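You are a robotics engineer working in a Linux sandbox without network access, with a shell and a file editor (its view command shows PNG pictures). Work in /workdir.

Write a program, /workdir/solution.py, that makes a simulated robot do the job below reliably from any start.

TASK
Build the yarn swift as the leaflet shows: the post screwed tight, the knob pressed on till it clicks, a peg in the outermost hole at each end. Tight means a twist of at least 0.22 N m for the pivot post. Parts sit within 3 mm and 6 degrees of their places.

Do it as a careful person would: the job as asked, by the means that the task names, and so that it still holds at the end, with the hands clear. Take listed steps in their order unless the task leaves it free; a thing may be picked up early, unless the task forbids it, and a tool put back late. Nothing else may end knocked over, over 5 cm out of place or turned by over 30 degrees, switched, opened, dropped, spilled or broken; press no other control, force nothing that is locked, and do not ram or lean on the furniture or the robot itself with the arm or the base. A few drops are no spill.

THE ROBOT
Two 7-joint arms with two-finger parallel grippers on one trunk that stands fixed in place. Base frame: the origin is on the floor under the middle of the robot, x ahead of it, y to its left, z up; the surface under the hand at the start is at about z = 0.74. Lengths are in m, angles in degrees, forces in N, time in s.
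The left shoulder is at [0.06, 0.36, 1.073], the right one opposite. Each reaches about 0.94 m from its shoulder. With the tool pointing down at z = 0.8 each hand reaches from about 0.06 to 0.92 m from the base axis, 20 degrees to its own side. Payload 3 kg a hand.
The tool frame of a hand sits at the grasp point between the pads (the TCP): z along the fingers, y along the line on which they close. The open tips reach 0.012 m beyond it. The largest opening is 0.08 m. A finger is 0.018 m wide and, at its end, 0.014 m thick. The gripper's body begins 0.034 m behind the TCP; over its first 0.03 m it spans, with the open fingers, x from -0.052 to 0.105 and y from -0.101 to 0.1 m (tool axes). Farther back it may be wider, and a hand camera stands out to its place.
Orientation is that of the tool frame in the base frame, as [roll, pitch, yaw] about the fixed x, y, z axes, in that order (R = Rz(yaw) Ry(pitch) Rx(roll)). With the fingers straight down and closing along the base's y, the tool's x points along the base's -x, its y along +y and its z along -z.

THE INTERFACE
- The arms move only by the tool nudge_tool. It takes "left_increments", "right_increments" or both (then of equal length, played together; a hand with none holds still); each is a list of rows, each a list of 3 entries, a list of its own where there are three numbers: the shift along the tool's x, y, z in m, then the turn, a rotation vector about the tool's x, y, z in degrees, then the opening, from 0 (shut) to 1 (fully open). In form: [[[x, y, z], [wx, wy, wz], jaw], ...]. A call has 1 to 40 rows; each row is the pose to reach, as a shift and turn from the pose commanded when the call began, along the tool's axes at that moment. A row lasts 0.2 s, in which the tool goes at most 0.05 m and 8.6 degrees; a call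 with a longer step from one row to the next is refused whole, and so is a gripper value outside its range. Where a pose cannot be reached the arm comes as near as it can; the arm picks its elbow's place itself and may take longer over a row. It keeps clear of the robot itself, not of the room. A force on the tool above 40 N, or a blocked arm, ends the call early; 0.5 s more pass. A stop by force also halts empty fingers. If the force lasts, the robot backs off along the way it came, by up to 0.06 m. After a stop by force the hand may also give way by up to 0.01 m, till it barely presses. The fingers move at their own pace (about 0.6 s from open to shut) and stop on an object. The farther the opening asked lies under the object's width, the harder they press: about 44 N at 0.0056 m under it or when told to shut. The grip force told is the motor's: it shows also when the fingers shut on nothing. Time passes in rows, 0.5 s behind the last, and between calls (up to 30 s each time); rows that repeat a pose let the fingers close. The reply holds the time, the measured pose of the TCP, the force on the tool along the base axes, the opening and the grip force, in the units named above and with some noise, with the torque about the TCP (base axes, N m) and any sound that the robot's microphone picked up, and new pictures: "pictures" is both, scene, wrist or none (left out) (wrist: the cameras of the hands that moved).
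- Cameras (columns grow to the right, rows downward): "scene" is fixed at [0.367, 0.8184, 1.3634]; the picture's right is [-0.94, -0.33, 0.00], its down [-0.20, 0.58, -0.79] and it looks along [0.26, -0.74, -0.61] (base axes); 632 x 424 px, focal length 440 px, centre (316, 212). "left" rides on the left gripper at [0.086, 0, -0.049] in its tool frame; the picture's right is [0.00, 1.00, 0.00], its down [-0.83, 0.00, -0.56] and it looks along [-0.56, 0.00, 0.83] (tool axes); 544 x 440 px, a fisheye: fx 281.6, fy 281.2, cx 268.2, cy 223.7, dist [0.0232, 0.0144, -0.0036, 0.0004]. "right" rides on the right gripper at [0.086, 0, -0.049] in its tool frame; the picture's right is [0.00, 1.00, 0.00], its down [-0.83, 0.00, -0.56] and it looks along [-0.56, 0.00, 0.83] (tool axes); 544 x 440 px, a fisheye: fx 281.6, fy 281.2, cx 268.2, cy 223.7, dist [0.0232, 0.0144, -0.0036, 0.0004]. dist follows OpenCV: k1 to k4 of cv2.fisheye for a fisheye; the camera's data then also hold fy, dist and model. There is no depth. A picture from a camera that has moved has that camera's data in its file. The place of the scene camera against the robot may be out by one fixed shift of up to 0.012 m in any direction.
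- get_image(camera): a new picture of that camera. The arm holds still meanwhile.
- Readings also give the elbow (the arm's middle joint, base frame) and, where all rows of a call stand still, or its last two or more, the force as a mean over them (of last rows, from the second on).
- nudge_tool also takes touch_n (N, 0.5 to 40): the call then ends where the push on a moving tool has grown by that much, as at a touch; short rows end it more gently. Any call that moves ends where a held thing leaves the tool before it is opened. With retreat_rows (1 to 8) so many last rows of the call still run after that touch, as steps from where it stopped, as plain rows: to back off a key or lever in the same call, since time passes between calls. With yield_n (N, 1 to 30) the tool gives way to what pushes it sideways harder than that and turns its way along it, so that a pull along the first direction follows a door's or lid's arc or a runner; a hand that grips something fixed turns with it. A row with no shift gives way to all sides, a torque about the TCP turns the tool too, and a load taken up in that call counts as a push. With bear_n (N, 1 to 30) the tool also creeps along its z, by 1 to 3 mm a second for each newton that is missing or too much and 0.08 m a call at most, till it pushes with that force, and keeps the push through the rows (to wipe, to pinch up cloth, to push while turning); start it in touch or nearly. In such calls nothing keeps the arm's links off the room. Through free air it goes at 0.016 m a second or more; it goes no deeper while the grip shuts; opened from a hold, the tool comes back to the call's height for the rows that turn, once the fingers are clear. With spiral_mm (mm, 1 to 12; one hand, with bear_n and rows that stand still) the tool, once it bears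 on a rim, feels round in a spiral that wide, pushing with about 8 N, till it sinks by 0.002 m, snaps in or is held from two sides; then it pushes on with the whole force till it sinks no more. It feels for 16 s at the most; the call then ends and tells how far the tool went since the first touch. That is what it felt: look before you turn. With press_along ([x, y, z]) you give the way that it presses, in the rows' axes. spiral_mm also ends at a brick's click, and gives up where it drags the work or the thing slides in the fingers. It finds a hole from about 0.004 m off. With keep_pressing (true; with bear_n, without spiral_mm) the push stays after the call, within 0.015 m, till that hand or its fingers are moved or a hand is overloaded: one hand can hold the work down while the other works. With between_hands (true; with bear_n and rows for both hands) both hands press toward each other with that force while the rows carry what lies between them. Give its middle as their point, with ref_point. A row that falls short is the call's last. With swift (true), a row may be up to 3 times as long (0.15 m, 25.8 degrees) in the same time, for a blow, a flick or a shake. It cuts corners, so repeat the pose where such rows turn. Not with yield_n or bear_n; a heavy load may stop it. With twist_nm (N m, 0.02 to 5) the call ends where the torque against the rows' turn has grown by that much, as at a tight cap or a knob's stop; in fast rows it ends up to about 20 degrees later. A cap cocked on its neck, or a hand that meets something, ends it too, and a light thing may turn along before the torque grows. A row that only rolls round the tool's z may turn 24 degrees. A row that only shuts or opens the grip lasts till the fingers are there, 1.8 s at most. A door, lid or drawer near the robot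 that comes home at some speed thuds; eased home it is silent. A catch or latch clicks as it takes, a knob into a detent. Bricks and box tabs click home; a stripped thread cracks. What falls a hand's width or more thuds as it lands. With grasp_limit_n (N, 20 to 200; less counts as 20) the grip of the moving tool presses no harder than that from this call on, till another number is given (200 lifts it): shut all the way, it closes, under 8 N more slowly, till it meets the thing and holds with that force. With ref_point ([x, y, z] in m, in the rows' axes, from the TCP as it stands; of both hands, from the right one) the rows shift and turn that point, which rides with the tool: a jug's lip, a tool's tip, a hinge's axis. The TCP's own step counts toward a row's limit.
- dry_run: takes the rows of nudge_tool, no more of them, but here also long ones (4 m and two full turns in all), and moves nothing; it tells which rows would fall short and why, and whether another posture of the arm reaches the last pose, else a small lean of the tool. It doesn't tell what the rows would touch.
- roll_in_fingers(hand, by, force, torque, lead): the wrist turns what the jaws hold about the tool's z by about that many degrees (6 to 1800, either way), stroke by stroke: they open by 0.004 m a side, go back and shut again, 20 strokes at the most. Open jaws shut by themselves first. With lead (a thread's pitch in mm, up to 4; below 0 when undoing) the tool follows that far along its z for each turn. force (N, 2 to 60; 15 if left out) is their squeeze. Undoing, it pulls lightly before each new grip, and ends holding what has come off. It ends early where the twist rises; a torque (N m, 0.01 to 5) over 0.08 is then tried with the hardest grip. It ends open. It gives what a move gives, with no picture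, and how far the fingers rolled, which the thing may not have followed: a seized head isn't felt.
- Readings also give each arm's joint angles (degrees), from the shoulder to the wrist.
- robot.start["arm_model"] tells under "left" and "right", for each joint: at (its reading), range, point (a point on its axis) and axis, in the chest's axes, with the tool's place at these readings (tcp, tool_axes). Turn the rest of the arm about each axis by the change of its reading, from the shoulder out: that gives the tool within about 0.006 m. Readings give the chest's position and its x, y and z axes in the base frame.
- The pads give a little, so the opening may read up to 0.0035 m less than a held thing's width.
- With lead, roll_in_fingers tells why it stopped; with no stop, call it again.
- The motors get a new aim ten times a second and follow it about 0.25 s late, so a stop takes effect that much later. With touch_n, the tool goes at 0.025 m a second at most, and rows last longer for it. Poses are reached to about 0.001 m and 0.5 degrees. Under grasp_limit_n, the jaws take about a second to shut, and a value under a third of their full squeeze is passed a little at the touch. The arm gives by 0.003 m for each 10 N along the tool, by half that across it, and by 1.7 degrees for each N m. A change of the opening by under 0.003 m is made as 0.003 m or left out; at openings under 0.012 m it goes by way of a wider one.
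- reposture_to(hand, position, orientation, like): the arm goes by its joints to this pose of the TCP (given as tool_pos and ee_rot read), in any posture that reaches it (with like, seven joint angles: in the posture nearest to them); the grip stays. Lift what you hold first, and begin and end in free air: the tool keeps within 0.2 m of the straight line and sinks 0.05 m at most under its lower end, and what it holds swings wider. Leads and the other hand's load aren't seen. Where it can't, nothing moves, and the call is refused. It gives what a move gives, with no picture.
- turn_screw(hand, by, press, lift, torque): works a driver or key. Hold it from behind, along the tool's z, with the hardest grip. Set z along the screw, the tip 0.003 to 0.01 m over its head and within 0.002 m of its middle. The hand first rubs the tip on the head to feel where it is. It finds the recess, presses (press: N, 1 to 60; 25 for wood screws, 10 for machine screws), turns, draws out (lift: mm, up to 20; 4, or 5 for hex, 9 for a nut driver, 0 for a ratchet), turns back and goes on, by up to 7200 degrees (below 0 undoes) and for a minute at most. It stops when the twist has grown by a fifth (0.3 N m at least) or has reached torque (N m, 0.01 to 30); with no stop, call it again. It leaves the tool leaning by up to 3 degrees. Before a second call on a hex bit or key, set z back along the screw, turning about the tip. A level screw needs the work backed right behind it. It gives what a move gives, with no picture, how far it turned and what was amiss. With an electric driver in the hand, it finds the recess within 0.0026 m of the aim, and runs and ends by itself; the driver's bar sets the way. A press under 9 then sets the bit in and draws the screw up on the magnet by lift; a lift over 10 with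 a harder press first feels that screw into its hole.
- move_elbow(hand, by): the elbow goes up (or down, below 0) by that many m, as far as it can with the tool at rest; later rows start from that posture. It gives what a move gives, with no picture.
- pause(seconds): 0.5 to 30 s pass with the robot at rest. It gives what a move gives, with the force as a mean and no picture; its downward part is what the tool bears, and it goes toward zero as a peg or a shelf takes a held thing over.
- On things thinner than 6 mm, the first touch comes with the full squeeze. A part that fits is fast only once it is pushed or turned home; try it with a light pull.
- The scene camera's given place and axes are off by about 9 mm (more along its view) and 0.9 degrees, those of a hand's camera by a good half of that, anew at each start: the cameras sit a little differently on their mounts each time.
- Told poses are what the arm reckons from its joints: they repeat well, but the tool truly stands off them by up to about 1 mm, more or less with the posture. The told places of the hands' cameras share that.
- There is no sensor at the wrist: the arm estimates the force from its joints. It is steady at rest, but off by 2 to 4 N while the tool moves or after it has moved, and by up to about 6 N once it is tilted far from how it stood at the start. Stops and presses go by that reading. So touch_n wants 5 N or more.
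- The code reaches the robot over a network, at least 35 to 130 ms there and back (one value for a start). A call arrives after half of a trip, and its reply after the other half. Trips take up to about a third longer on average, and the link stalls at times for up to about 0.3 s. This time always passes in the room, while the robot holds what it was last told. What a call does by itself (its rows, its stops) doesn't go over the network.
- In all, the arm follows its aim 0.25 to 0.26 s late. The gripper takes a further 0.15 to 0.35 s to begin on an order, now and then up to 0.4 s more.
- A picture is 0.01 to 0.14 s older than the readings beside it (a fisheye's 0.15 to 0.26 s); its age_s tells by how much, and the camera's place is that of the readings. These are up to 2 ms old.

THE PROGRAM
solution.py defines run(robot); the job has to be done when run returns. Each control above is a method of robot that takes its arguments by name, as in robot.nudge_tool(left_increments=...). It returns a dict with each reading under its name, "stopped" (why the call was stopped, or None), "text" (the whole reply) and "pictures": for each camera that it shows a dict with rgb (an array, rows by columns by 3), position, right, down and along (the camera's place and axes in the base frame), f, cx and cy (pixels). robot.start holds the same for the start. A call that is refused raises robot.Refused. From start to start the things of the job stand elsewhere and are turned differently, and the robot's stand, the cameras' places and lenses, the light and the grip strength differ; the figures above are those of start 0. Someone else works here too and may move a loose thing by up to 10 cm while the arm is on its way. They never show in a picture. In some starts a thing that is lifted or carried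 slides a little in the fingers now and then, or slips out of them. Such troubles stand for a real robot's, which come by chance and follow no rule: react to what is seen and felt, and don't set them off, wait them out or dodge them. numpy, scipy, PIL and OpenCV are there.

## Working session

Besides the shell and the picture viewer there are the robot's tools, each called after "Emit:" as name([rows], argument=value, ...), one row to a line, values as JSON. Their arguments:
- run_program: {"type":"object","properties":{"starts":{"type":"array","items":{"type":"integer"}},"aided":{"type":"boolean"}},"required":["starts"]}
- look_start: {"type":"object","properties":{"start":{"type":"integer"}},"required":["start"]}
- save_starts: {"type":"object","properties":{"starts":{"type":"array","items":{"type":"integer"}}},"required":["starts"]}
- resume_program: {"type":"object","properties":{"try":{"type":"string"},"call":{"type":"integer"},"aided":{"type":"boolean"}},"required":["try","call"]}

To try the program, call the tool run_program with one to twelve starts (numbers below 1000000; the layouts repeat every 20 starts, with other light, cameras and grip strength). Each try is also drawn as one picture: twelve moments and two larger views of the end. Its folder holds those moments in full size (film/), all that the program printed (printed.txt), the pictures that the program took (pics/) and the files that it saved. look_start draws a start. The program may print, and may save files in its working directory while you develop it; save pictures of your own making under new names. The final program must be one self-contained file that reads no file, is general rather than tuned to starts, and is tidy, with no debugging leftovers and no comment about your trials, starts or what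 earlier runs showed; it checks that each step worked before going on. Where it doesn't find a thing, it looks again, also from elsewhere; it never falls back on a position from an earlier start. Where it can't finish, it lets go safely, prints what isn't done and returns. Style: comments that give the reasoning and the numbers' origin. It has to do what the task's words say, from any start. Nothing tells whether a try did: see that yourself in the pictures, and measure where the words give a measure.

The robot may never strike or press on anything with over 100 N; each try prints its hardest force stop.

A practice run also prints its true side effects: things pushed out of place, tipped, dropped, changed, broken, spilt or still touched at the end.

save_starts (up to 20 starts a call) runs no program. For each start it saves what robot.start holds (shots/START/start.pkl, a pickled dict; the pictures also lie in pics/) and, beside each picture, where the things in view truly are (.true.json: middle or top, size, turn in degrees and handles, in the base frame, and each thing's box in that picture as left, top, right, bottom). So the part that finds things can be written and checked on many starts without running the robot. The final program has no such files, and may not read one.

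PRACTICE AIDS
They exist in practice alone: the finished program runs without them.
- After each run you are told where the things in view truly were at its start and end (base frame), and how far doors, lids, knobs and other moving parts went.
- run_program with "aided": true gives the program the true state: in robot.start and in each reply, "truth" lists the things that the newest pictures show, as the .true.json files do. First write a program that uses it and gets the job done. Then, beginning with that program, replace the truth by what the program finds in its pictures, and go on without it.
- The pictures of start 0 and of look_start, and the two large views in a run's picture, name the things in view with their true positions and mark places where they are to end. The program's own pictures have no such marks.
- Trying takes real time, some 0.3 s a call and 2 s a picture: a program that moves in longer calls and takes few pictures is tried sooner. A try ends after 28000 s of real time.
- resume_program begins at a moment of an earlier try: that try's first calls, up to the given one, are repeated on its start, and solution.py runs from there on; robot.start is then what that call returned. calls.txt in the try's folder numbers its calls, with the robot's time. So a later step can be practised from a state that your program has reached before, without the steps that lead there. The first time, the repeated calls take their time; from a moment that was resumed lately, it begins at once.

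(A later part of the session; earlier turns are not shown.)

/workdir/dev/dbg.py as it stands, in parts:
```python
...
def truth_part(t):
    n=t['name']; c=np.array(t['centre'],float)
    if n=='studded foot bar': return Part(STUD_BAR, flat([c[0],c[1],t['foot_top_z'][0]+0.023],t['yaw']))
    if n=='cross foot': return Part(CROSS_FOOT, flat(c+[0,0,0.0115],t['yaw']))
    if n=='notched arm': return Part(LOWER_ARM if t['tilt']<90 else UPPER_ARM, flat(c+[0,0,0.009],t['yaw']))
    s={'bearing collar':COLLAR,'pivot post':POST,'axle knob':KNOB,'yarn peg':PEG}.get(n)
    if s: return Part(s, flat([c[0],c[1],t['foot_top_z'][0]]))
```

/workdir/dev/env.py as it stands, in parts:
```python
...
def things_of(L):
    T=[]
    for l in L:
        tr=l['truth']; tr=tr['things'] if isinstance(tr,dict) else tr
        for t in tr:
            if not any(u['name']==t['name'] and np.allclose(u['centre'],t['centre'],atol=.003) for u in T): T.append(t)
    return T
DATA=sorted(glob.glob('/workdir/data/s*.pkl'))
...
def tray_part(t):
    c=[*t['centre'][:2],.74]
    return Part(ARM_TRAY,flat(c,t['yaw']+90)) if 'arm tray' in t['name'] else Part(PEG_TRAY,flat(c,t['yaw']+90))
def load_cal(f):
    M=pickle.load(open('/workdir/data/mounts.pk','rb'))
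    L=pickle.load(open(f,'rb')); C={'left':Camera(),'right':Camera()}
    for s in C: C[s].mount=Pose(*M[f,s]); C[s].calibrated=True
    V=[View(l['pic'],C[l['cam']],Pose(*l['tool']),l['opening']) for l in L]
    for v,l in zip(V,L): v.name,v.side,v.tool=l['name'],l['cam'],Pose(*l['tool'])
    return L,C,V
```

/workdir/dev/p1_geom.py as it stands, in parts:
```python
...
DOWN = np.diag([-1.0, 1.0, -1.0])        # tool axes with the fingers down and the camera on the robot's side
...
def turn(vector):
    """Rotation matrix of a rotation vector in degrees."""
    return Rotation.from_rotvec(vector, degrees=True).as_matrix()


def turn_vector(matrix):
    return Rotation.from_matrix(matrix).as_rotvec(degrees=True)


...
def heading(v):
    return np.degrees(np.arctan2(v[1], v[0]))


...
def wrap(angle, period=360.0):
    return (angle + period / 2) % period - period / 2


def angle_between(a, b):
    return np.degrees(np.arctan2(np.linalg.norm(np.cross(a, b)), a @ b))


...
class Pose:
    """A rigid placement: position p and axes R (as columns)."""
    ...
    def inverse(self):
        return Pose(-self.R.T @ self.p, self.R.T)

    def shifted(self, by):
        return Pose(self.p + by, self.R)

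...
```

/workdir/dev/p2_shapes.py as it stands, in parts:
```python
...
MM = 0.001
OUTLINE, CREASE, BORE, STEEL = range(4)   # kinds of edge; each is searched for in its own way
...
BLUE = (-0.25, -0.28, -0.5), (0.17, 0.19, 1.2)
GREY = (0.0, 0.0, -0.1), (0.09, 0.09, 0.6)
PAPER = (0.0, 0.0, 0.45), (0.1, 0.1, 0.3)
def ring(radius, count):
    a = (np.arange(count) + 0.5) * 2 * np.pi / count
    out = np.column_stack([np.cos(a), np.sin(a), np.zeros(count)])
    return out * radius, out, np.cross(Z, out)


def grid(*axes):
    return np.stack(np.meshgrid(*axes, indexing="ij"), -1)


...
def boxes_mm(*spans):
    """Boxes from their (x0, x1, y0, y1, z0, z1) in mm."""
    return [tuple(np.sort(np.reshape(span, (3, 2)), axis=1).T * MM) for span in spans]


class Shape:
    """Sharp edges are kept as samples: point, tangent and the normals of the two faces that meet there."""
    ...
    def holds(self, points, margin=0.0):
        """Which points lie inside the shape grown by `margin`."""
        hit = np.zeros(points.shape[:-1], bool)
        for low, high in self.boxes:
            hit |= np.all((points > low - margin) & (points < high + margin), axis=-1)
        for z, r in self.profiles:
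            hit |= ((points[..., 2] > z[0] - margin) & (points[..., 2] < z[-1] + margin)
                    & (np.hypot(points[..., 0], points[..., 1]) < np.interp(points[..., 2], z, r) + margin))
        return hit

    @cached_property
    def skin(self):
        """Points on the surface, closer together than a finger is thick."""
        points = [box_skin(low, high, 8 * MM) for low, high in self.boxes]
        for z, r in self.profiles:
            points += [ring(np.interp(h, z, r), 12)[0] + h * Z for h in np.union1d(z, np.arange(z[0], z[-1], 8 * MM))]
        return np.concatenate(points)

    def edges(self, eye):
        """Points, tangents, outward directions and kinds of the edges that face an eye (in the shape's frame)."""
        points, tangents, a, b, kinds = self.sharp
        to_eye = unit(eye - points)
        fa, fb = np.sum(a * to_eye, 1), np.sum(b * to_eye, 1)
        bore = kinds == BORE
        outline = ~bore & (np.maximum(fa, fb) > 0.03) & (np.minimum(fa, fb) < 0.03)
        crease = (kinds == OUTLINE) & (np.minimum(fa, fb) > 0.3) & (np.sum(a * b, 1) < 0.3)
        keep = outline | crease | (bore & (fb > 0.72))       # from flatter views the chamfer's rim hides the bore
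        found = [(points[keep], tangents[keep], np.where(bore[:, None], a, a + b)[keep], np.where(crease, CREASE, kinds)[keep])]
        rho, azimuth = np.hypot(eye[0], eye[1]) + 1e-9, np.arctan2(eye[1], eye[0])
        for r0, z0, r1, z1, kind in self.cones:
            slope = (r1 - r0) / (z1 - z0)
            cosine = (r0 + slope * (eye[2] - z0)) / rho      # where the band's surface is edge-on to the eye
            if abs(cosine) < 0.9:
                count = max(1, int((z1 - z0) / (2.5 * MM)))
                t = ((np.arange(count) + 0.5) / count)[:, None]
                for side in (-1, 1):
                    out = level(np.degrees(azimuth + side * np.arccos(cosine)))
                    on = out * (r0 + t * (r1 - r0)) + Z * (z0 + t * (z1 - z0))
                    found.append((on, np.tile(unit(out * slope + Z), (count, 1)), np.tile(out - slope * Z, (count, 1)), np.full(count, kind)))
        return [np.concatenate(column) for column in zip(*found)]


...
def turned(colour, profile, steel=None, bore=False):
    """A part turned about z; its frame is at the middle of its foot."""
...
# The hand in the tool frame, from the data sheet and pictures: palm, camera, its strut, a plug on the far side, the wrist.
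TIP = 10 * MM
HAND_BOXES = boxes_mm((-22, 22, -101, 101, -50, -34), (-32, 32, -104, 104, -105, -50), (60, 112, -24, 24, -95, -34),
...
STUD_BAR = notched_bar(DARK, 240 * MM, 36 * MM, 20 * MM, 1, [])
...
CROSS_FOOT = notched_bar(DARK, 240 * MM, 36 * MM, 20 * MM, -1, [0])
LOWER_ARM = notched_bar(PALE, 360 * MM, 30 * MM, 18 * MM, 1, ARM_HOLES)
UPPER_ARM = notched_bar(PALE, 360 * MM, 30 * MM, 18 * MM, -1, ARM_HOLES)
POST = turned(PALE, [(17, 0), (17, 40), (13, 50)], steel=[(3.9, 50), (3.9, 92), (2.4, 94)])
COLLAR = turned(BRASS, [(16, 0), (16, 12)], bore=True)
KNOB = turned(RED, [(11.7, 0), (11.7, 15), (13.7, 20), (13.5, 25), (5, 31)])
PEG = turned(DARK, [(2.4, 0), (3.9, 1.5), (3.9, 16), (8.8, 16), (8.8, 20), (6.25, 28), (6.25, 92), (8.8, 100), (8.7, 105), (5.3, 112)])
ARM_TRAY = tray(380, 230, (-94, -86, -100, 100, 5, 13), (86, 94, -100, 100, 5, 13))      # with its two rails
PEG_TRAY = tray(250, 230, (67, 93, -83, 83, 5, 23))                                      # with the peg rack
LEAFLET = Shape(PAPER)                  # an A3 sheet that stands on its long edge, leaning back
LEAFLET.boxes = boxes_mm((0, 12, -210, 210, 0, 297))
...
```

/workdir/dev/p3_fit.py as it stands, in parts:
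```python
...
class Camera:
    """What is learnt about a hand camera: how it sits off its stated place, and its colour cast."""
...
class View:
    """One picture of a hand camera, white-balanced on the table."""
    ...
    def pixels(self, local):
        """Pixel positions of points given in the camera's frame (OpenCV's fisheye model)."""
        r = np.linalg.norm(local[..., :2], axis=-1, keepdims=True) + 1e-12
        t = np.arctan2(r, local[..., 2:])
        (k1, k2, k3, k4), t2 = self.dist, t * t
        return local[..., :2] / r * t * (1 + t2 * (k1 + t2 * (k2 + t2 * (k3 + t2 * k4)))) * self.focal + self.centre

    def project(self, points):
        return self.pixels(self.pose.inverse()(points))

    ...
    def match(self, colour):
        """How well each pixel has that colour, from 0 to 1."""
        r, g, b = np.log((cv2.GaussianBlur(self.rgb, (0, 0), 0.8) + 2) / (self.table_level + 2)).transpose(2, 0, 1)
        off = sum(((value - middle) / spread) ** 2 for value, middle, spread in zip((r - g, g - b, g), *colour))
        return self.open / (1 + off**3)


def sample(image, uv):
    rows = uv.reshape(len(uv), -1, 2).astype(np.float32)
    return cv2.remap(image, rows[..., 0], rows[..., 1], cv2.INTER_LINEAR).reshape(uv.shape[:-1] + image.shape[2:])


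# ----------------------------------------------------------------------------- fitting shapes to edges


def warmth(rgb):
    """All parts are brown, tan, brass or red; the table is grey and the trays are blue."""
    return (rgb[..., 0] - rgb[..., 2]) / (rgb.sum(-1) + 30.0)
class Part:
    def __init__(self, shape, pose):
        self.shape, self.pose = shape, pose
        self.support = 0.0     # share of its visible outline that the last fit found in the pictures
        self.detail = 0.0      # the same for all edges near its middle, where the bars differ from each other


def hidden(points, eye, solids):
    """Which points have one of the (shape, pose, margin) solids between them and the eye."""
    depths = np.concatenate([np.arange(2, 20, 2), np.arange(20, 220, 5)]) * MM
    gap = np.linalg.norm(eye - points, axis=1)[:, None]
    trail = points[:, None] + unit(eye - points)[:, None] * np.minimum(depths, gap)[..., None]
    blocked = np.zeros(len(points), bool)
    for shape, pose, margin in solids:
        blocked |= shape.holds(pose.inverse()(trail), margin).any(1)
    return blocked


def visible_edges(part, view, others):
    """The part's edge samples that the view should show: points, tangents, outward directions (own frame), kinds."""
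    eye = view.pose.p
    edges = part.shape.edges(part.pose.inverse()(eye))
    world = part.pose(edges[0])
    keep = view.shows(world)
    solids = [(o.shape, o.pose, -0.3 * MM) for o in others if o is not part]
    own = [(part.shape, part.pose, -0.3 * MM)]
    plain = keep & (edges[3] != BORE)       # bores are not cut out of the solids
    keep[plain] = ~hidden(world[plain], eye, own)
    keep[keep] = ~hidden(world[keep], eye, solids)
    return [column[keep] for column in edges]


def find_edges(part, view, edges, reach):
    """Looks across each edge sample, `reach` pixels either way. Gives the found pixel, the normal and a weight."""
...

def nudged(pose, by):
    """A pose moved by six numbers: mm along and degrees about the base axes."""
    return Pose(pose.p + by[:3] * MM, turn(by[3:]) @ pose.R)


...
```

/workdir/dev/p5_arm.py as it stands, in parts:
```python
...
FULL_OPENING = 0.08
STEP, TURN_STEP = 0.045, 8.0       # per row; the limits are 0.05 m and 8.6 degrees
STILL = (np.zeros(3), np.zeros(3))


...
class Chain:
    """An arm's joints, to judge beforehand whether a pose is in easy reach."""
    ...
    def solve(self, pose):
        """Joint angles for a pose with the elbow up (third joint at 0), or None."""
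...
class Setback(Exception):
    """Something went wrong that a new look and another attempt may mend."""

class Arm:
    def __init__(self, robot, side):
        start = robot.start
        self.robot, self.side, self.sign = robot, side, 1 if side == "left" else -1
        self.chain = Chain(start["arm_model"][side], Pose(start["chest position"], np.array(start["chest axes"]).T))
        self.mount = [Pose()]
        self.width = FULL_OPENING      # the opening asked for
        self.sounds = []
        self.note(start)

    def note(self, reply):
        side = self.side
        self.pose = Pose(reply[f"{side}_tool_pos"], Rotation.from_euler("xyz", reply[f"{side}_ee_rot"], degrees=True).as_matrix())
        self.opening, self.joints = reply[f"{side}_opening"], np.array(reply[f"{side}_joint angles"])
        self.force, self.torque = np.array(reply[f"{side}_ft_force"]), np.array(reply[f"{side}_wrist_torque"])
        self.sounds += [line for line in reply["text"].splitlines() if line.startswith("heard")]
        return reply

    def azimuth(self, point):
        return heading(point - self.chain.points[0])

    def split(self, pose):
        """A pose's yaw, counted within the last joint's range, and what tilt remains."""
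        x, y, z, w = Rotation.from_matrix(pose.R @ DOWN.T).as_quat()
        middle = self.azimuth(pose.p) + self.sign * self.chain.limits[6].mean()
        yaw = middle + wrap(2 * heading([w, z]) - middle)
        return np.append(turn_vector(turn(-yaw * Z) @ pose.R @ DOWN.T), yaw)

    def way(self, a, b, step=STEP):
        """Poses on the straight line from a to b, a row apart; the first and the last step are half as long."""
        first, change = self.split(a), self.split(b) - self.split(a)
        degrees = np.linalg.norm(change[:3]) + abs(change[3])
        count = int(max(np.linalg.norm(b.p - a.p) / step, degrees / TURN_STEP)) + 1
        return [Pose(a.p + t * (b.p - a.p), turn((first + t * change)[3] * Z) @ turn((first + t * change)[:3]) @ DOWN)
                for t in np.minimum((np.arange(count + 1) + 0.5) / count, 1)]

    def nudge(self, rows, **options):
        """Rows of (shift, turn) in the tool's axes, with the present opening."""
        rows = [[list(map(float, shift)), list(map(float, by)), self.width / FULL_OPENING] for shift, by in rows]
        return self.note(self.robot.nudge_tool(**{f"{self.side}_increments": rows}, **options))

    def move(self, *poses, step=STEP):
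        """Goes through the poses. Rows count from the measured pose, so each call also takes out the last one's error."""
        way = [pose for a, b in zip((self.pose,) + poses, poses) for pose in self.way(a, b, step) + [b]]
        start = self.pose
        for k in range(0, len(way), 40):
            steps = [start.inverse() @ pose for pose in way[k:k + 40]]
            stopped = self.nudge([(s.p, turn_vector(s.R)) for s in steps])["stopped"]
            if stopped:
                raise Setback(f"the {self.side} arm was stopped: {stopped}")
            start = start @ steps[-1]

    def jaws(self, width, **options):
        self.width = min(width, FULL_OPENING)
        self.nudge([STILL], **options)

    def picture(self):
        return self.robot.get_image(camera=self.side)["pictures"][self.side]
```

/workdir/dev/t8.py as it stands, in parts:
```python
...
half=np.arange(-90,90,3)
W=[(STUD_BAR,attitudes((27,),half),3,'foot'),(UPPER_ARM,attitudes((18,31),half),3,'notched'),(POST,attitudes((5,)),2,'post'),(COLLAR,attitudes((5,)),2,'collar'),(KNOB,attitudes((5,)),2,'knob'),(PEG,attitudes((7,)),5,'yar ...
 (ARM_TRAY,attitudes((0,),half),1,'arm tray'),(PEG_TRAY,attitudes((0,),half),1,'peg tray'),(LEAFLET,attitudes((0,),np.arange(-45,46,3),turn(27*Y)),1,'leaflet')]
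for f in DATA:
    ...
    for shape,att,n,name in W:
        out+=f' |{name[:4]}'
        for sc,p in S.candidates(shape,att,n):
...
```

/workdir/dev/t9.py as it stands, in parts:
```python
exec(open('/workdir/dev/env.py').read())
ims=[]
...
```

```bash
cd /workdir
python - <<'EOF'
s=open('dev/p2_shapes.py').read()
s=s.replace("TIP = 10 * MM","TIP = 12 * MM")
i=s.index("LEAFLET = Shape(PAPER)")
s=s[:i]+'''LEAFLET = Shape(PAPER)       # an A3 sheet on its long edge, leaning back by 27 degrees onto a prop: a flight of steps
LEAFLET.boxes = boxes_mm(*[(z / 2, z / 2 + 16, -210, 210, z, z + 27) for z in range(0, 265, 27)])
LEAFLET_FOOT = Shape(PAPER)  # the strip of table that it hides, by which it is found
LEAFLET_FOOT.boxes = boxes_mm((0, 40, -210, 210, 0, 8))
'''
open('dev/p2_shapes.py','w').write(s)

s=open('dev/p3_fit.py').read()
i=s.index("def nudged(pose, by):")
s=s[:i]+'''def small_move(by):
    """The pose of six numbers: mm along and degrees about the axes."""
    return Pose(by[:3] * MM, turn(by[3:]))


def fit(parts, views, slack, others=(), reaches=(12, 8, 5, 3, 2.5), frame=None, camera=None):
    """Moves the parts till their edges lie on those in the views (Gauss-Newton with Cauchy weights).

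    `slack` is how far they may be from their present poses (sigmas in mm and degrees). Each part moves by itself
    along the base axes or, with `frame`, all as one about that frame. With `camera`, its mount is fitted as well.
    Gives the share of their outlines that was found."""
    bodies = len(parts) if frame is None else 1
    slack = np.concatenate([np.tile(slack, bodies), [5, 5, 5, 0.6, 0.6, 0.6] if camera else []])   # the mount's stated scatter
    moved = np.zeros(len(slack))
    scene = list(parts) + [other for other in others if other not in parts]
    for reach in reaches:
        pairs = []
        for i, part in enumerate(parts):
            for view in views:
                edges = visible_edges(part, view, scene)
                if len(edges[0]):
                    pairs.append((i, view, edges, *find_edges(part, view, edges, reach)))
        for _ in range(3):
            frames = [frame or Pose(part.pose.p) for part in parts]
            normal_matrix, gradient = np.diag(1 / slack**2), -moved / slack**2
            found, expected = np.zeros((2, len(parts), 2))
            for i, view, edges, target, normal, weight in pairs:
                lens, world = view.pose, parts[i].pose(edges[0])
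                local = lens.inverse()(world)
                uv = view.pixels(local)
                miss = np.sum((target - uv) * normal, 1)
                slope = np.column_stack([np.sum((view.pixels(local + 1e-5 * d) - uv) * normal, 1) / 1e-5 for d in (X, Y, Z)])
                in_frame = slope @ lens.R.T @ frames[i].R
                jacobian = np.zeros((len(uv), len(slack) // 6, 6))
                jacobian[:, i % bodies] = np.hstack([in_frame * MM, np.radians(np.cross(frames[i].inverse()(world), in_frame))])
                if view.camera is camera:
                    jacobian[:, -1] = -np.hstack([slope * MM, np.radians(np.cross(local, slope))])
                jacobian = jacobian.reshape(len(uv), -1)
                w = 0.5 * weight / (1 + (miss / (0.3 * reach)) ** 2)
                normal_matrix += jacobian.T @ (jacobian * w[:, None])
                gradient += jacobian.T @ (w * miss)
                groups = np.array([edges[3] == OUTLINE, np.abs(edges[0][:, 0]) < 21 * MM])
                found[i] += np.sum(groups & (weight > 0.15) & (np.abs(miss) < 1.5), axis=1)
                expected[i] += groups.sum(1)
            delta = np.linalg.solve(normal_matrix, gradient)
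            moved += delta
            steps = [small_move(six) for six in delta.reshape(-1, 6)]
            for i, part in enumerate(parts):
                part.pose = frames[i] @ steps[i % bodies] @ frames[i].inverse() @ part.pose
                part.support, part.detail = found[i] / np.maximum(expected[i], 15)
            if camera:
                camera.mount = camera.mount @ steps[-1]
    return found[:, 0].sum() / max(expected[:, 0].sum(), 15)


def best_fit(parts, moves, views, slack, others, **options):
    """Fits from each of the first guesses, given as moves of the parts, and keeps the best if it counts as seen."""
    before, best = [part.pose for part in parts], (SEEN, None)
    for move in moves:
        for part, pose in zip(parts, before):
            part.pose = move @ pose
        support = fit(parts, views, slack, others, **options)
        if support > best[0]:
            best = support, [(part.pose, part.support, part.detail) for part in parts]
        if support > SURE:
            break
    for part, state in zip(parts, best[1] or [(pose, 0.0, 0.0) for pose in before]):
        part.pose, part.support, part.detail = state
    return best[1] is not None
'''
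s=s.replace('''fitting shapes to edges

''','''fitting shapes to edges

SEEN, SURE = 0.5, 0.8      # shares of an outline found: chance gives about 0.3, a right fit 0.7 and more

''')
s=s.replace('''    def __init__(self, shape, pose):
        self.shape, self.pose = shape, pose''','''    def __init__(self, shape, pose=None, name=""):
        self.shape, self.pose, self.name = shape, pose, name''')
s=s.replace('''    for shape, pose, margin in solids:
        blocked |= shape.holds(pose.inverse()(trail), margin).any(1)''','''    for part in parts:
        ends = part.pose.inverse()(trail[:, [0, -1]])
        near = np.all((ends.max(1) > part.shape.bounds[0]) & (ends.min(1) < part.shape.bounds[1]), axis=1)
        if near.any():
            blocked[near] |= part.shape.holds(part.pose.inverse()(trail[near]), -0.3 * MM).any(1)''')
s=s.replace('''def hidden(points, eye, solids):
    """Which points have one of the (shape, pose, margin) solids between them and the eye."""''','''def hidden(points, eye, parts):
    """Which points have one of the parts between them and the eye."""''')
s=s.replace('''    solids = [(o.shape, o.pose, -0.3 * MM) for o in others if o is not part]
    own = [(part.shape, part.pose, -0.3 * MM)]
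''','').replace("eye, own)","eye, [part])").replace("hidden(world[keep], eye, solids)","hidden(world[keep], eye, [other for other in others if other is not part])")
open('dev/p3_fit.py','w').write(s)

s=open('dev/p2_shapes.py').read()
s=s.replace('''    def edges(self, eye):''','''    @cached_property
    def bounds(self):
        return self.skin.min(0), self.skin.max(0)

    def edges(self, eye):''')
s=s.replace('''ARM_TRAY = tray''','''BARS = STUD_BAR, CROSS_FOOT, LOWER_ARM, UPPER_ARM
ARM_TRAY = tray''')
open('dev/p2_shapes.py','w').write(s)

s=open('dev/p5_arm.py').read()
i=s.index("class Arm:")
s=s[:i]+'''class Arm:
    def __init__(self, robot, side):
        start = robot.start
        self.robot, self.side, self.sign = robot, side, 1 if side == "left" else -1
        self.chain = Chain(start["arm_model"][side], Pose(start["chest position"], np.array(start["chest axes"]).T))
        self.camera = Camera()
        self.width = FULL_OPENING      # the opening asked for
        self.held = self.grip = None   # the part in the fingers, and its pose in the tool frame
        self.sounds = ""
        self.note(start)
        self.aim = self.pose           # the commanded pose, from which rows count

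    def note(self, reply):
        side = self.side
        self.pose = Pose(reply[f"{side}_tool_pos"], Rotation.from_euler("xyz", reply[f"{side}_ee_rot"], degrees=True).as_matrix())
        self.opening, self.joints = reply[f"{side}_opening"], np.array(reply[f"{side}_joint angles"])
        self.sounds += "".join(line for line in reply["text"].splitlines() if line.startswith("heard"))
        if self.held:
            self.held.pose = self.pose @ self.grip
        return reply

    @property
    def lag(self):
        """How far the tool is held up above its aim. The arm gives 3 mm for 10 N, a finer gauge than its force reading."""
        return self.pose.p[2] - self.aim.p[2]

    def azimuth(self, point):
        return heading(point - self.chain.points[0])

    def split(self, pose):
        """A pose's tilt (a rotation vector) and its yaw, counted within the last joint's range."""
        _, _, z, w = Rotation.from_matrix(pose.R @ DOWN.T).as_quat()
        middle = self.azimuth(pose.p) + self.sign * self.chain.limits[6].mean()
        yaw = middle + wrap(2 * heading([w, z]) - middle)
        return np.append(turn_vector(turn(-yaw * Z) @ pose.R @ DOWN.T), yaw)

    def way(self, a, b, step=STEP):
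        """Poses on the straight line from a to b, a row apart; the first and the last step are half as long."""
        first, change = self.split(a), self.split(b) - self.split(a)
        rows = max(np.linalg.norm(b.p - a.p) / step, (np.linalg.norm(change[:3]) + abs(change[3])) / TURN_STEP)
        count = int(rows) + 1
        shares = np.minimum((np.arange(count + 1) + 0.5) / count, 1) if rows > 0.5 else [1]
        return [Pose(a.p + t * (b.p - a.p), turn((first + t * change)[3] * Z) @ turn((first + t * change)[:3]) @ DOWN) for t in shares]

    def follow(self, poses, **options):
        """Sends one row for each pose, with the present opening. Gives the reason of a stop, or None."""
        for k in range(0, len(poses), 40):
            steps = [self.aim.inverse() @ pose for pose in poses[k:k + 40]]
            rows = [[step.p.tolist(), turn_vector(step.R).tolist(), self.width / FULL_OPENING] for step in steps]
            stopped = self.note(self.robot.nudge_tool(**{f"{self.side}_increments": rows}, **options))["stopped"]
            self.aim = self.pose if stopped else poses[k:k + 40][-1]
            if stopped:
                return stopped
        return None

    def move(self, *poses, step=STEP):
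        """Goes through the poses in free air."""
        stopped = self.follow([pose for a, b in zip((self.aim,) + poses, poses) for pose in self.way(a, b, step)] + [poses[-1]])
        miss = self.aim.inverse() @ self.pose
        if stopped or np.linalg.norm(miss.p) > 4 * MM or np.linalg.norm(turn_vector(miss.R)) > 3:
            self.aim = self.pose
            raise Setback(f"the {self.side} hand did not get to its place ({stopped or 'it fell short'})")
        self.aim = self.aim @ Pose(0.3 * miss.p, turn(0.3 * turn_vector(miss.R)))     # lest rounding add up

    def jaws(self, width, **options):
        self.width = min(width, FULL_OPENING)
        self.follow([self.aim] * 2, **options)

    def view(self):
        return View(self.robot.get_image(camera=self.side)["pictures"][self.side], self.camera, self.pose, self.opening)
'''
s=s.replace("STILL = (np.zeros(3), np.zeros(3))\n","")
open('dev/p5_arm.py','w').write(s)
EOF
cat > dev/p4_find.py <<'EOF'


# ----------------------------------------------------------------------------- searching the table

TABLE_Z = 0.74
CELL, LAYER = 3 * MM, 8 * MM
TABLE_GRID = grid(np.arange(0.15, 1.2, CELL), np.arange(-0.8, 0.85, CELL), [0.0])[:, :, 0]     # all that the arms can reach
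HALF_TURN, FULL_TURN = range(-90, 90, 3), range(-180, 180, 10)
LOOSE = (6, 6, 6, 10, 10, 10)          # slack of a part that is known only from the search
STANDING = (6, 6, 1, 0.2, 0.2, 4)      # and of one that stands flat on the table


def attitudes(heights, yaws=(0,), pitch=0):
    """Ways to lie: heights of the shape's frame over the table in mm, and its axes."""
    return [Pose((TABLE_Z + height * MM) * Z, turn(yaw * Z) @ turn(pitch * Y)) for height in heights for yaw in yaws]


# How each thing is laid out, on the table or a tray; and how else it may lie once it has been moved or dropped.
LAID_OUT = {STUD_BAR: attitudes([27], HALF_TURN), LOWER_ARM: attitudes([18, 31], HALF_TURN),
            POST: attitudes([3]), COLLAR: attitudes([3]), KNOB: attitudes([3]), PEG: attitudes([7]),
            ARM_TRAY: attitudes([0], HALF_TURN), PEG_TRAY: attitudes([0], HALF_TURN)}
FALLEN = {STUD_BAR: attitudes([45], HALF_TURN), LOWER_ARM: attitudes([47, 103], HALF_TURN),
          POST: attitudes([25]) + attitudes([19], FULL_TURN, 90), COLLAR: attitudes([23, 73]) + attitudes([18], FULL_TURN[:18], 90),
          KNOB: attitudes([23, 107]) + attitudes([15], FULL_TURN[::2], 90), PEG: attitudes([87]) + attitudes([11, 22], FULL_TURN, 90)}
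for table in LAID_OUT, FALLEN:
    table[CROSS_FOOT], table[UPPER_ARM] = table[STUD_BAR], table[LOWER_ARM]


class Search:
    """Cuts the space over the table into layers. A cell belongs to a thing if every view has the thing's colour there."""

    def __init__(self, views):
        self.views, self.open, self.known = views, [view.open.copy() for view in views], []
        self.pixels, self.matches, self.layers = {}, {}, {}
        # The floor has the colour of the parts, so only the table counts: the hull of the largest grey or blue patch.
        z = TABLE_Z + LAYER / 2
        patches = cv2.erode(np.uint8(self.layer(GREY, z) + self.layer(BLUE, z) > 0.4), np.ones((9, 9)))
        outline = max(cv2.findContours(patches, cv2.RETR_EXTERNAL, cv2.CHAIN_APPROX_SIMPLE)[0], key=cv2.contourArea)
        self.table = cv2.dilate(cv2.fillConvexPoly(0 * patches, cv2.convexHull(outline), 1), np.ones((9, 9)))

    def layer(self, colour, z):
        if z not in self.pixels:
            self.pixels[z] = [view.project(TABLE_GRID + z * Z).astype(np.float32) for view in self.views]
        if colour not in self.matches:
            self.matches[colour] = [view.match(colour) for view in self.views]
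        if (colour, z) not in self.layers:
            shown = sum(sample(mask, uv) for mask, uv in zip(self.open, self.pixels[z]))
            agreed = sum(sample(mask * match, uv) for mask, match, uv in zip(self.open, self.matches[colour], self.pixels[z]))
            self.layers[colour, z] = (agreed / (shown + 0.3)) ** 3      # one view alone counts for less
        return self.layers[colour, z]

    def know(self, part):
        """Blanks a part out of the views, so that it is not taken for another."""
        self.known.append(part)
        self.layers.clear()
        skin = part.pose(part.shape.skin)
        for view, mask in zip(self.views, self.open if part.shape.colour is not BLUE else []):
            radii = 5 * MM * view.focal[0] / np.linalg.norm(skin - view.pose.p, axis=1)
            for uv, radius in zip(np.clip(view.project(skin), -999, 1999).round().astype(int).tolist(), radii):
                cv2.circle(mask, uv, int(radius), 0, -1)

    def candidates(self, shape, ways, count):
        """The best (score, pose) for those attitudes: the shape is full of its colour and a band round it is not."""
        best, which = np.zeros(self.table.shape, np.float32), np.zeros(self.table.shape, int)
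        for i, attitude in enumerate(ways):
            skin = attitude(shape.skin)
            spans = [np.arange(-n, n + 1) * CELL for n in (np.abs(skin[:, :2]).max(0) / CELL + 6).astype(int)]
            heights = TABLE_Z + (np.arange(26) + 0.5) * LAYER
            heights = heights[(heights > skin[:, 2].min()) & (heights < skin[:, 2].max())]
            total, area = 0, 0
            for z in heights[::1 + len(heights) // 6]:
                inside = binary_fill_holes(shape.holds(attitude.inverse()(grid(*spans, [z])[:, :, 0]))).astype(np.float32)
                band = cv2.dilate(inside, np.ones((9, 9))) - cv2.dilate(inside, np.ones((3, 3)))
                template = inside - band * inside.sum() / max(band.sum(), 1)
                total = total + cv2.filter2D(self.layer(shape.colour, z), -1, template, borderType=cv2.BORDER_CONSTANT)
                area += inside.sum()
            score = total / max(area, 1) * (1 if shape is LEAFLET_FOOT else self.table)
            which[score > best] = i
            best = np.maximum(best, score)
        found = []
        for _ in range(count):
            at = np.unravel_index(best.argmax(), best.shape)
            pose = ways[which[at]].shifted(TABLE_GRID[at])
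            found.append((best[at], pose))
            best[shape.holds(pose.inverse()(TABLE_GRID + pose(shape.skin.mean(0)) * Z), 10 * MM)] = 0
        return [(score, pose) for score, pose in found if score > 0.08]

    def fitted(self, shape, pose):
        """A part fitted near that pose; its support is 0 if there is none."""
        part = Part(shape, pose)
        rolls = (0, 22, -22) if shape in BARS else (0,)       # a bar may lean on a tray's rim along its whole length
        moves = [Pose().turned(turn(roll * pose.R[:, 0]), pose.p - 10 * MM * Z) for roll in rolls]
        best_fit([part], moves, self.views, STANDING if shape.colour is BLUE else LOOSE, self.known, reaches=(12, 10, 8, 5, 3, 2.5))
        return part

    def find(self, shape):
        """The likeliest part of that shape among those not yet known, or None."""
        for ways in LAID_OUT[shape], FALLEN.get(shape):
            if ways:
                parts = [(score, self.fitted(shape, pose)) for score, pose in self.candidates(shape, ways, 3)]
                _, part = max(parts, key=lambda pair: pair[0] * pair[1].support**3, default=(0, None))
                if part and part.support:
                    return part
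        return None
EOF
cat > dev/t10.py <<'EOF'
exec(open('/workdir/dev/env.py').read())
SEEN=0.1
W=[(CROSS_FOOT,2,'foot'),(UPPER_ARM,2,'notched'),(POST,1,'post'),(COLLAR,1,'collar'),(KNOB,1,'knob'),(PEG,4,'yarn peg'),(ARM_TRAY,1,'arm tray'),(PEG_TRAY,1,'peg tray')]
for f in DATA[int(sys.argv[1])::2]:
    L,C,V=load_cal(f); T=things_of(L); S=Search([v for v in V if v.name=='survey' or len(sys.argv)>2]); out=f[-7:-4]; t0=time.time()
    for shape,n,name in W:
        out+=f' |{name[:4]}'
        for k in range(n+(shape.colour is not BLUE)):
            p=S.find(shape)
            if not p: out+=' -'; continue
            t=min([t for t in T if name in t['name']],key=lambda t:np.linalg.norm(p.pose.p[:2]-t['centre'][:2]))
            if k==n: out+=f' ({p.support:.2f})'; break
            out+=f" {p.support:.2f}/{np.linalg.norm(p.pose(p.shape.skin.mean(0))[:2]-t['centre'][:2])*1000:.0f}"
            if shape in BARS:
                up=S.fitted({CROSS_FOOT:STUD_BAR,UPPER_ARM:LOWER_ARM}[shape],p.pose)
                good,bad=(up,p) if truth_part(t).shape is up.shape else (p,up)
                out+=f"[{good.detail:.2f}>{bad.detail:.2f} t{angle_between(good.pose.R[:,2],Z):.0f}/{t['tilt']%180}]"; p=good
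            S.known.append(p) if shape.colour is BLUE else S.know(p)
    for sc,p in S.candidates(LEAFLET_FOOT,attitudes([0],range(-60,61,3)),1):
        out+=f" leaf {sc:.2f}/{min([np.linalg.norm(p([.0965,0,0])[:2]-t['centre'][:2]) for t in T if 'leaf' in t['name']]+[9])*1000:.0f}"
    print(out,round(time.time()-t0),flush=True)
EOF
export OMP_NUM_THREADS=1 OPENBLAS_NUM_THREADS=1; python dev/t10.py 0 & python dev/t10.py 1; wait
```

```text
s20 |foot 0.96/1[0.91>0.31 t4/6] 0.91/0[0.84>0.24 t1/0] (0.32) |notc 1.00/1[1.00>0.64 t0/0] 0.96/1[0.95>0.45 t12/0] (0.45) |post 0.99/0 (0.35) |coll 1.00/2 (1.00) |knob 0.91/1 - |yarn 0.89/1 0.79/0 0.87/0 0.69/1 (0.66) |arm  0.76/3 |peg  0.79/11 leaf 0.22/8 32
s21 |foot 0.98/1[0.79>0.16 t0/0] 0.90/1[0.84>0.26 t1/0] (0.28) |notc 1.00/1[0.96>0.59 t2/0] 0.83/1[0.99>0.61 t8/0] (0.64) |post 1.00/1 (0.62) |coll 0.97/1 (0.96) |knob 1.00/1 - |yarn 0.89/0 0.84/1 0.78/1 0.80/1 (0.44) |arm  0.86/3 |peg  0.78/12 leaf 0.43/4 34
s23 |foot 0.97/2[0.93>0.49 t2/0] 0.96/1[0.79>0.21 t5/4] (0.42) |notc 0.98/1[0.82>0.30 t0/0] 0.95/1[0.91>0.49 t1/0] (0.72) |post 0.99/2 (0.60) |coll 1.00/1 (0.94) |knob 1.00/1 (0.23) |yarn 0.88/1 0.65/4 0.73/1 0.68/3 (0.61) |arm  0.77/4 |peg  0.83/7 leaf 0.22/12 30
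s24 |foot 0.93/1[0.86>0.30 t2/0] 0.95/1[0.78>0.32 t1/0] (0.39) |notc 1.00/0[1.00>0.65 t1/0] 0.95/0[0.93>0.56 t6/6] (0.62) |post 1.00/1 (0.35) |coll 0.99/1 (0.99) |knob 0.94/1 - |yarn 0.82/1 0.84/1 0.86/1 0.81/0 (0.39) |arm  0.78/1 |peg  0.74/12 leaf 0.28/9 31
s27 |foot 0.92/1[0.86>0.43 t1/0] 0.89/2[0.91>0.29 t29/29] (0.33) |notc 1.00/1[0.95>0.59 t1/0] 0.95/3[0.95>0.55 t7/6] (0.64) |post 0.99/1 (0.50) |coll 0.99/1 (0.93) |knob 0.92/1 - |yarn 0.84/1 0.88/1 0.89/0 0.81/1 (0.42) |arm  0.81/2 |peg  0.88/11 leaf 0.24/4 31
s28 |foot 0.98/1[0.89>0.22 t2/0] 0.94/1[0.94>0.46 t1/0] (0.27) |notc 1.00/1[0.99>0.61 t0/0] 0.92/2[0.88>0.45 t10/10] (0.67) |post 1.00/1 (0.28) |coll 0.97/2 (0.95) |knob 0.92/0 - |yarn 0.88/0 0.90/0 0.87/0 0.79/0 (0.50) |arm  0.74/2 |peg  0.84/11 leaf 0.30/8 29
s29 |foot 0.93/1[0.97>0.47 t0/0] 0.95/1[0.82>0.30 t0/0] (0.36) |notc 0.99/1[0.99>0.48 t1/0] 0.92/4[0.65>0.64 t43/0] (0.64) |post 1.00/0 (0.40) |coll 0.93/1 (0.93) |knob 0.95/0 - |yarn 0.79/0 0.73/1 0.70/4 0.76/2 (0.60) |arm  0.77/2 |peg  0.83/9 leaf 0.28/4 25
s30 |foot 0.98/1[0.81>0.25 t3/3] 0.93/1[0.81>0.34 t1/0] (0.35) |notc 0.92/1[0.86>0.48 t2/0] 0.95/1[0.85>0.59 t0/0] (0.53) |post 1.00/1 (0.22) |coll 0.85/1 (0.91) |knob 0.91/1 - |yarn 0.72/1 0.78/1 0.77/0 0.64/1 (0.71) |arm  0.80/3 |peg  0.92/11 leaf 0.21/8 25
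s31 |foot 0.98/1[0.85>0.15 t1/0] 0.91/0[0.82>0.21 t0/0] (0.30) |notc 1.00/0[1.00>0.61 t0/0] 0.83/1[0.86>0.53 t1/0] (0.66) |post 1.00/0 (0.39) |coll 0.97/1 (0.95) |knob 0.95/1 - |yarn 0.89/1 0.83/1 0.82/1 0.72/1 (0.74) |arm  0.82/3 |peg  0.79/9 leaf 0.27/10 25
s36 |foot 0.96/1[0.81>0.19 t6/6] 0.93/0[0.85>0.41 t2/0] (0.32) |notc 1.00/1[0.97>0.51 t0/0] 0.91/2[0.86>0.33 t12/12] (0.53) |post 1.00/1 (0.44) |coll 0.97/0 (0.96) |knob 0.94/0 - |yarn 0.87/1 0.71/1 0.67/2 0.69/2 (0.60) |arm  0.80/3 |peg  0.81/10 leaf 0.30/8 25
s37 |foot 0.99/1[0.78>0.29 t4/4] 0.89/1[0.76>0.26 t2/0] (0.34) |notc 0.99/1[0.96>0.43 t1/0] 0.95/1[0.92>0.41 t5/5] (0.58) |post 1.00/1 (0.32) |coll 0.99/1 (0.99) |knob 0.91/1 - |yarn 0.82/1 0.77/1 0.80/1 0.82/1 (0.51) |arm  0.88/4 |peg  0.89/12 leaf 0.25/7 25
s38 |foot 0.92/1[0.88>0.32 t1/0] 0.97/2[0.89>0.17 t17/18] (0.28) |notc 0.99/1[1.00>0.71 t2/0] 0.95/2[0.72>0.55 t12/0] (0.45) |post 0.99/1 (0.37) |coll 0.96/0 (0.88) |knob 0.93/0 - |yarn 0.82/1 0.85/1 0.81/0 0.79/1 (0.53) |arm  0.82/2 |peg  0.84/10 leaf 0.32/8 24
s39 |foot 0.91/1[0.85>0.23 t1/0] 0.94/1[0.87>0.41 t4/4] (0.29) |notc 0.92/1[0.95>0.43 t0/0] 0.95/1[0.88>0.57 t0/0] (0.63) |post 1.00/0 (0.25) |coll 0.95/1 (1.00) |knob 0.91/1 - |yarn 0.81/1 0.82/1 0.73/1 0.85/1 (0.34) |arm  0.75/0 |peg  0.88/9 leaf 0.36/4 25
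```

```bash
cd /workdir && python - <<'EOF'
s=open('dev/p2_shapes.py').read()
s=s.replace('''np.arange(z[0], z[-1], 8 * MM))]
''','''np.arange(z[0], z[-1], 8 * MM))]
            points += [ring(share * r[end], 12)[0] + z[end] * Z for end in (0, -1) for share in (0.2, 0.6)]
''')
open('dev/p2_shapes.py','w').write(s)
s=open('dev/p4_find.py').read()
s=s.replace("_, part = max(parts","self.score, part = max(parts")
open('dev/p4_find.py','w').write(s)
s=open('dev/t10.py').read()
s=s.replace("({p.support:.2f})","({p.support:.2f} s{S.score*100:.0f})").replace('''out+=f" {p.support:.2f}/{np.linalg.norm(p.pose(p.shape.skin.mean(0))[:2]-t['centre'][:2])*1000:.0f}"''','''out+=f" s{S.score*100:.0f}"''').replace('''out+=f"[{good.detail:.2f}>{bad.detail:.2f} t{angle_between(good.pose.R[:,2],Z):.0f}/{t['tilt']%180}]"; ''','')
open('dev/t11.py','w').write(s)
EOF
export OMP_NUM_THREADS=1 OPENBLAS_NUM_THREADS=1; python dev/t11.py 0 & python dev/t11.py 1; wait
```

```text
s20 |foot s65 s65 (0.32 s24) |notc s61 s37 (0.45 s23) |post s49 (0.35 s12) |coll s42 (0.81 s12) |knob s53 - |yarn s39 s50 s32 s43 (0.66 s13) |arm  s41 |peg  s58 leaf 0.22/8 24
s21 |foot s73 s69 (0.28 s26) |notc s67 s34 (0.64 s11) |post s36 (0.62 s19) |coll s36 (0.65 s13) |knob s38 - |yarn s44 s46 s36 s31 (0.44 s16) |arm  s58 |peg  s54 leaf 0.43/4 26
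s23 |foot s69 s66 (0.42 s21) |notc s62 s52 (0.72 s12) |post s37 (0.60 s13) |coll s34 (0.54 s16) |knob s40 (0.23 s9) |yarn s45 s43 s32 s26 (0.61 s12) |arm  s50 |peg  s48 leaf 0.22/12 25
s24 |foot s63 s56 (0.39 s26) |notc s60 s49 (0.62 s14) |post s46 (0.35 s8) |coll s43 (0.31 s16) |knob s52 - |yarn s53 s50 s44 s42 (0.39 s13) |arm  s48 |peg  s58 leaf 0.28/9 24
s27 |foot s62 s67 (0.33 s23) |notc s53 s36 (0.64 s12) |post s30 (0.50 s12) |coll s41 (0.61 s13) |knob s38 - |yarn s45 s36 s31 s37 (0.42 s13) |arm  s51 |peg  s59 leaf 0.24/4 25
s28 |foot s71 s67 (0.27 s25) |notc s54 s36 (0.67 s18) |post s47 (0.28 s13) |coll s41 (0.48 s9) |knob s50 - |yarn s47 s37 s35 s40 (0.50 s14) |arm  s52 |peg  s56 leaf 0.30/8 24
s29 |foot s62 s52 (0.36 s23) |notc s54 s26 (0.64 s19) |post s47 (0.40 s12) |coll s42 (0.42 s18) |knob s52 - |yarn s52 s40 s42 s38 (0.60 s10) |arm  s43 |peg  s59 leaf 0.28/4 24
s30 |foot s71 s58 (0.35 s26) |notc s49 s40 (0.53 s23) |post s47 (0.22 s8) |coll s44 (0.35 s17) |knob s53 - |yarn s49 s39 s38 s53 (0.71 s11) |arm  s39 |peg  s58 leaf 0.21/8 24
s31 |foot s67 s67 (0.30 s26) |notc s64 s43 (0.66 s19) |post s46 (0.39 s12) |coll s43 (0.57 s8) |knob s52 - |yarn s45 s50 s46 s39 (0.74 s11) |arm  s57 |peg  s57 leaf 0.27/10 25
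s36 |foot s60 s64 (0.32 s25) |notc s61 s53 (0.53 s19) |post s47 (0.44 s13) |coll s43 (0.44 s12) |knob s52 - |yarn s50 s45 s41 s45 (0.60 s12) |arm  s49 |peg  s58 leaf 0.30/8 25
s37 |foot s72 s66 (0.34 s25) |notc s59 s43 (0.58 s14) |post s45 (0.32 s8) |coll s43 (0.19 s16) |knob s46 - |yarn s51 s46 s41 s38 (0.51 s13) |arm  s52 |peg  s58 leaf 0.25/7 25
s38 |foot s66 s44 (0.28 s23) |notc s54 s42 (0.45 s15) |post s48 (0.37 s9) |coll s37 (0.45 s13) |knob s50 - |yarn s45 s28 s33 s30 (0.53 s17) |arm  s45 |peg  s56 leaf 0.32/8 25
s39 |foot s66 s58 (0.29 s24) |notc s54 s36 (0.63 s19) |post s46 (0.25 s14) |coll s41 (0.39 s20) |knob s49 - |yarn s49 s43 s52 s40 (0.34 s11) |arm  s51 |peg  s60 leaf 0.36/4 25
```

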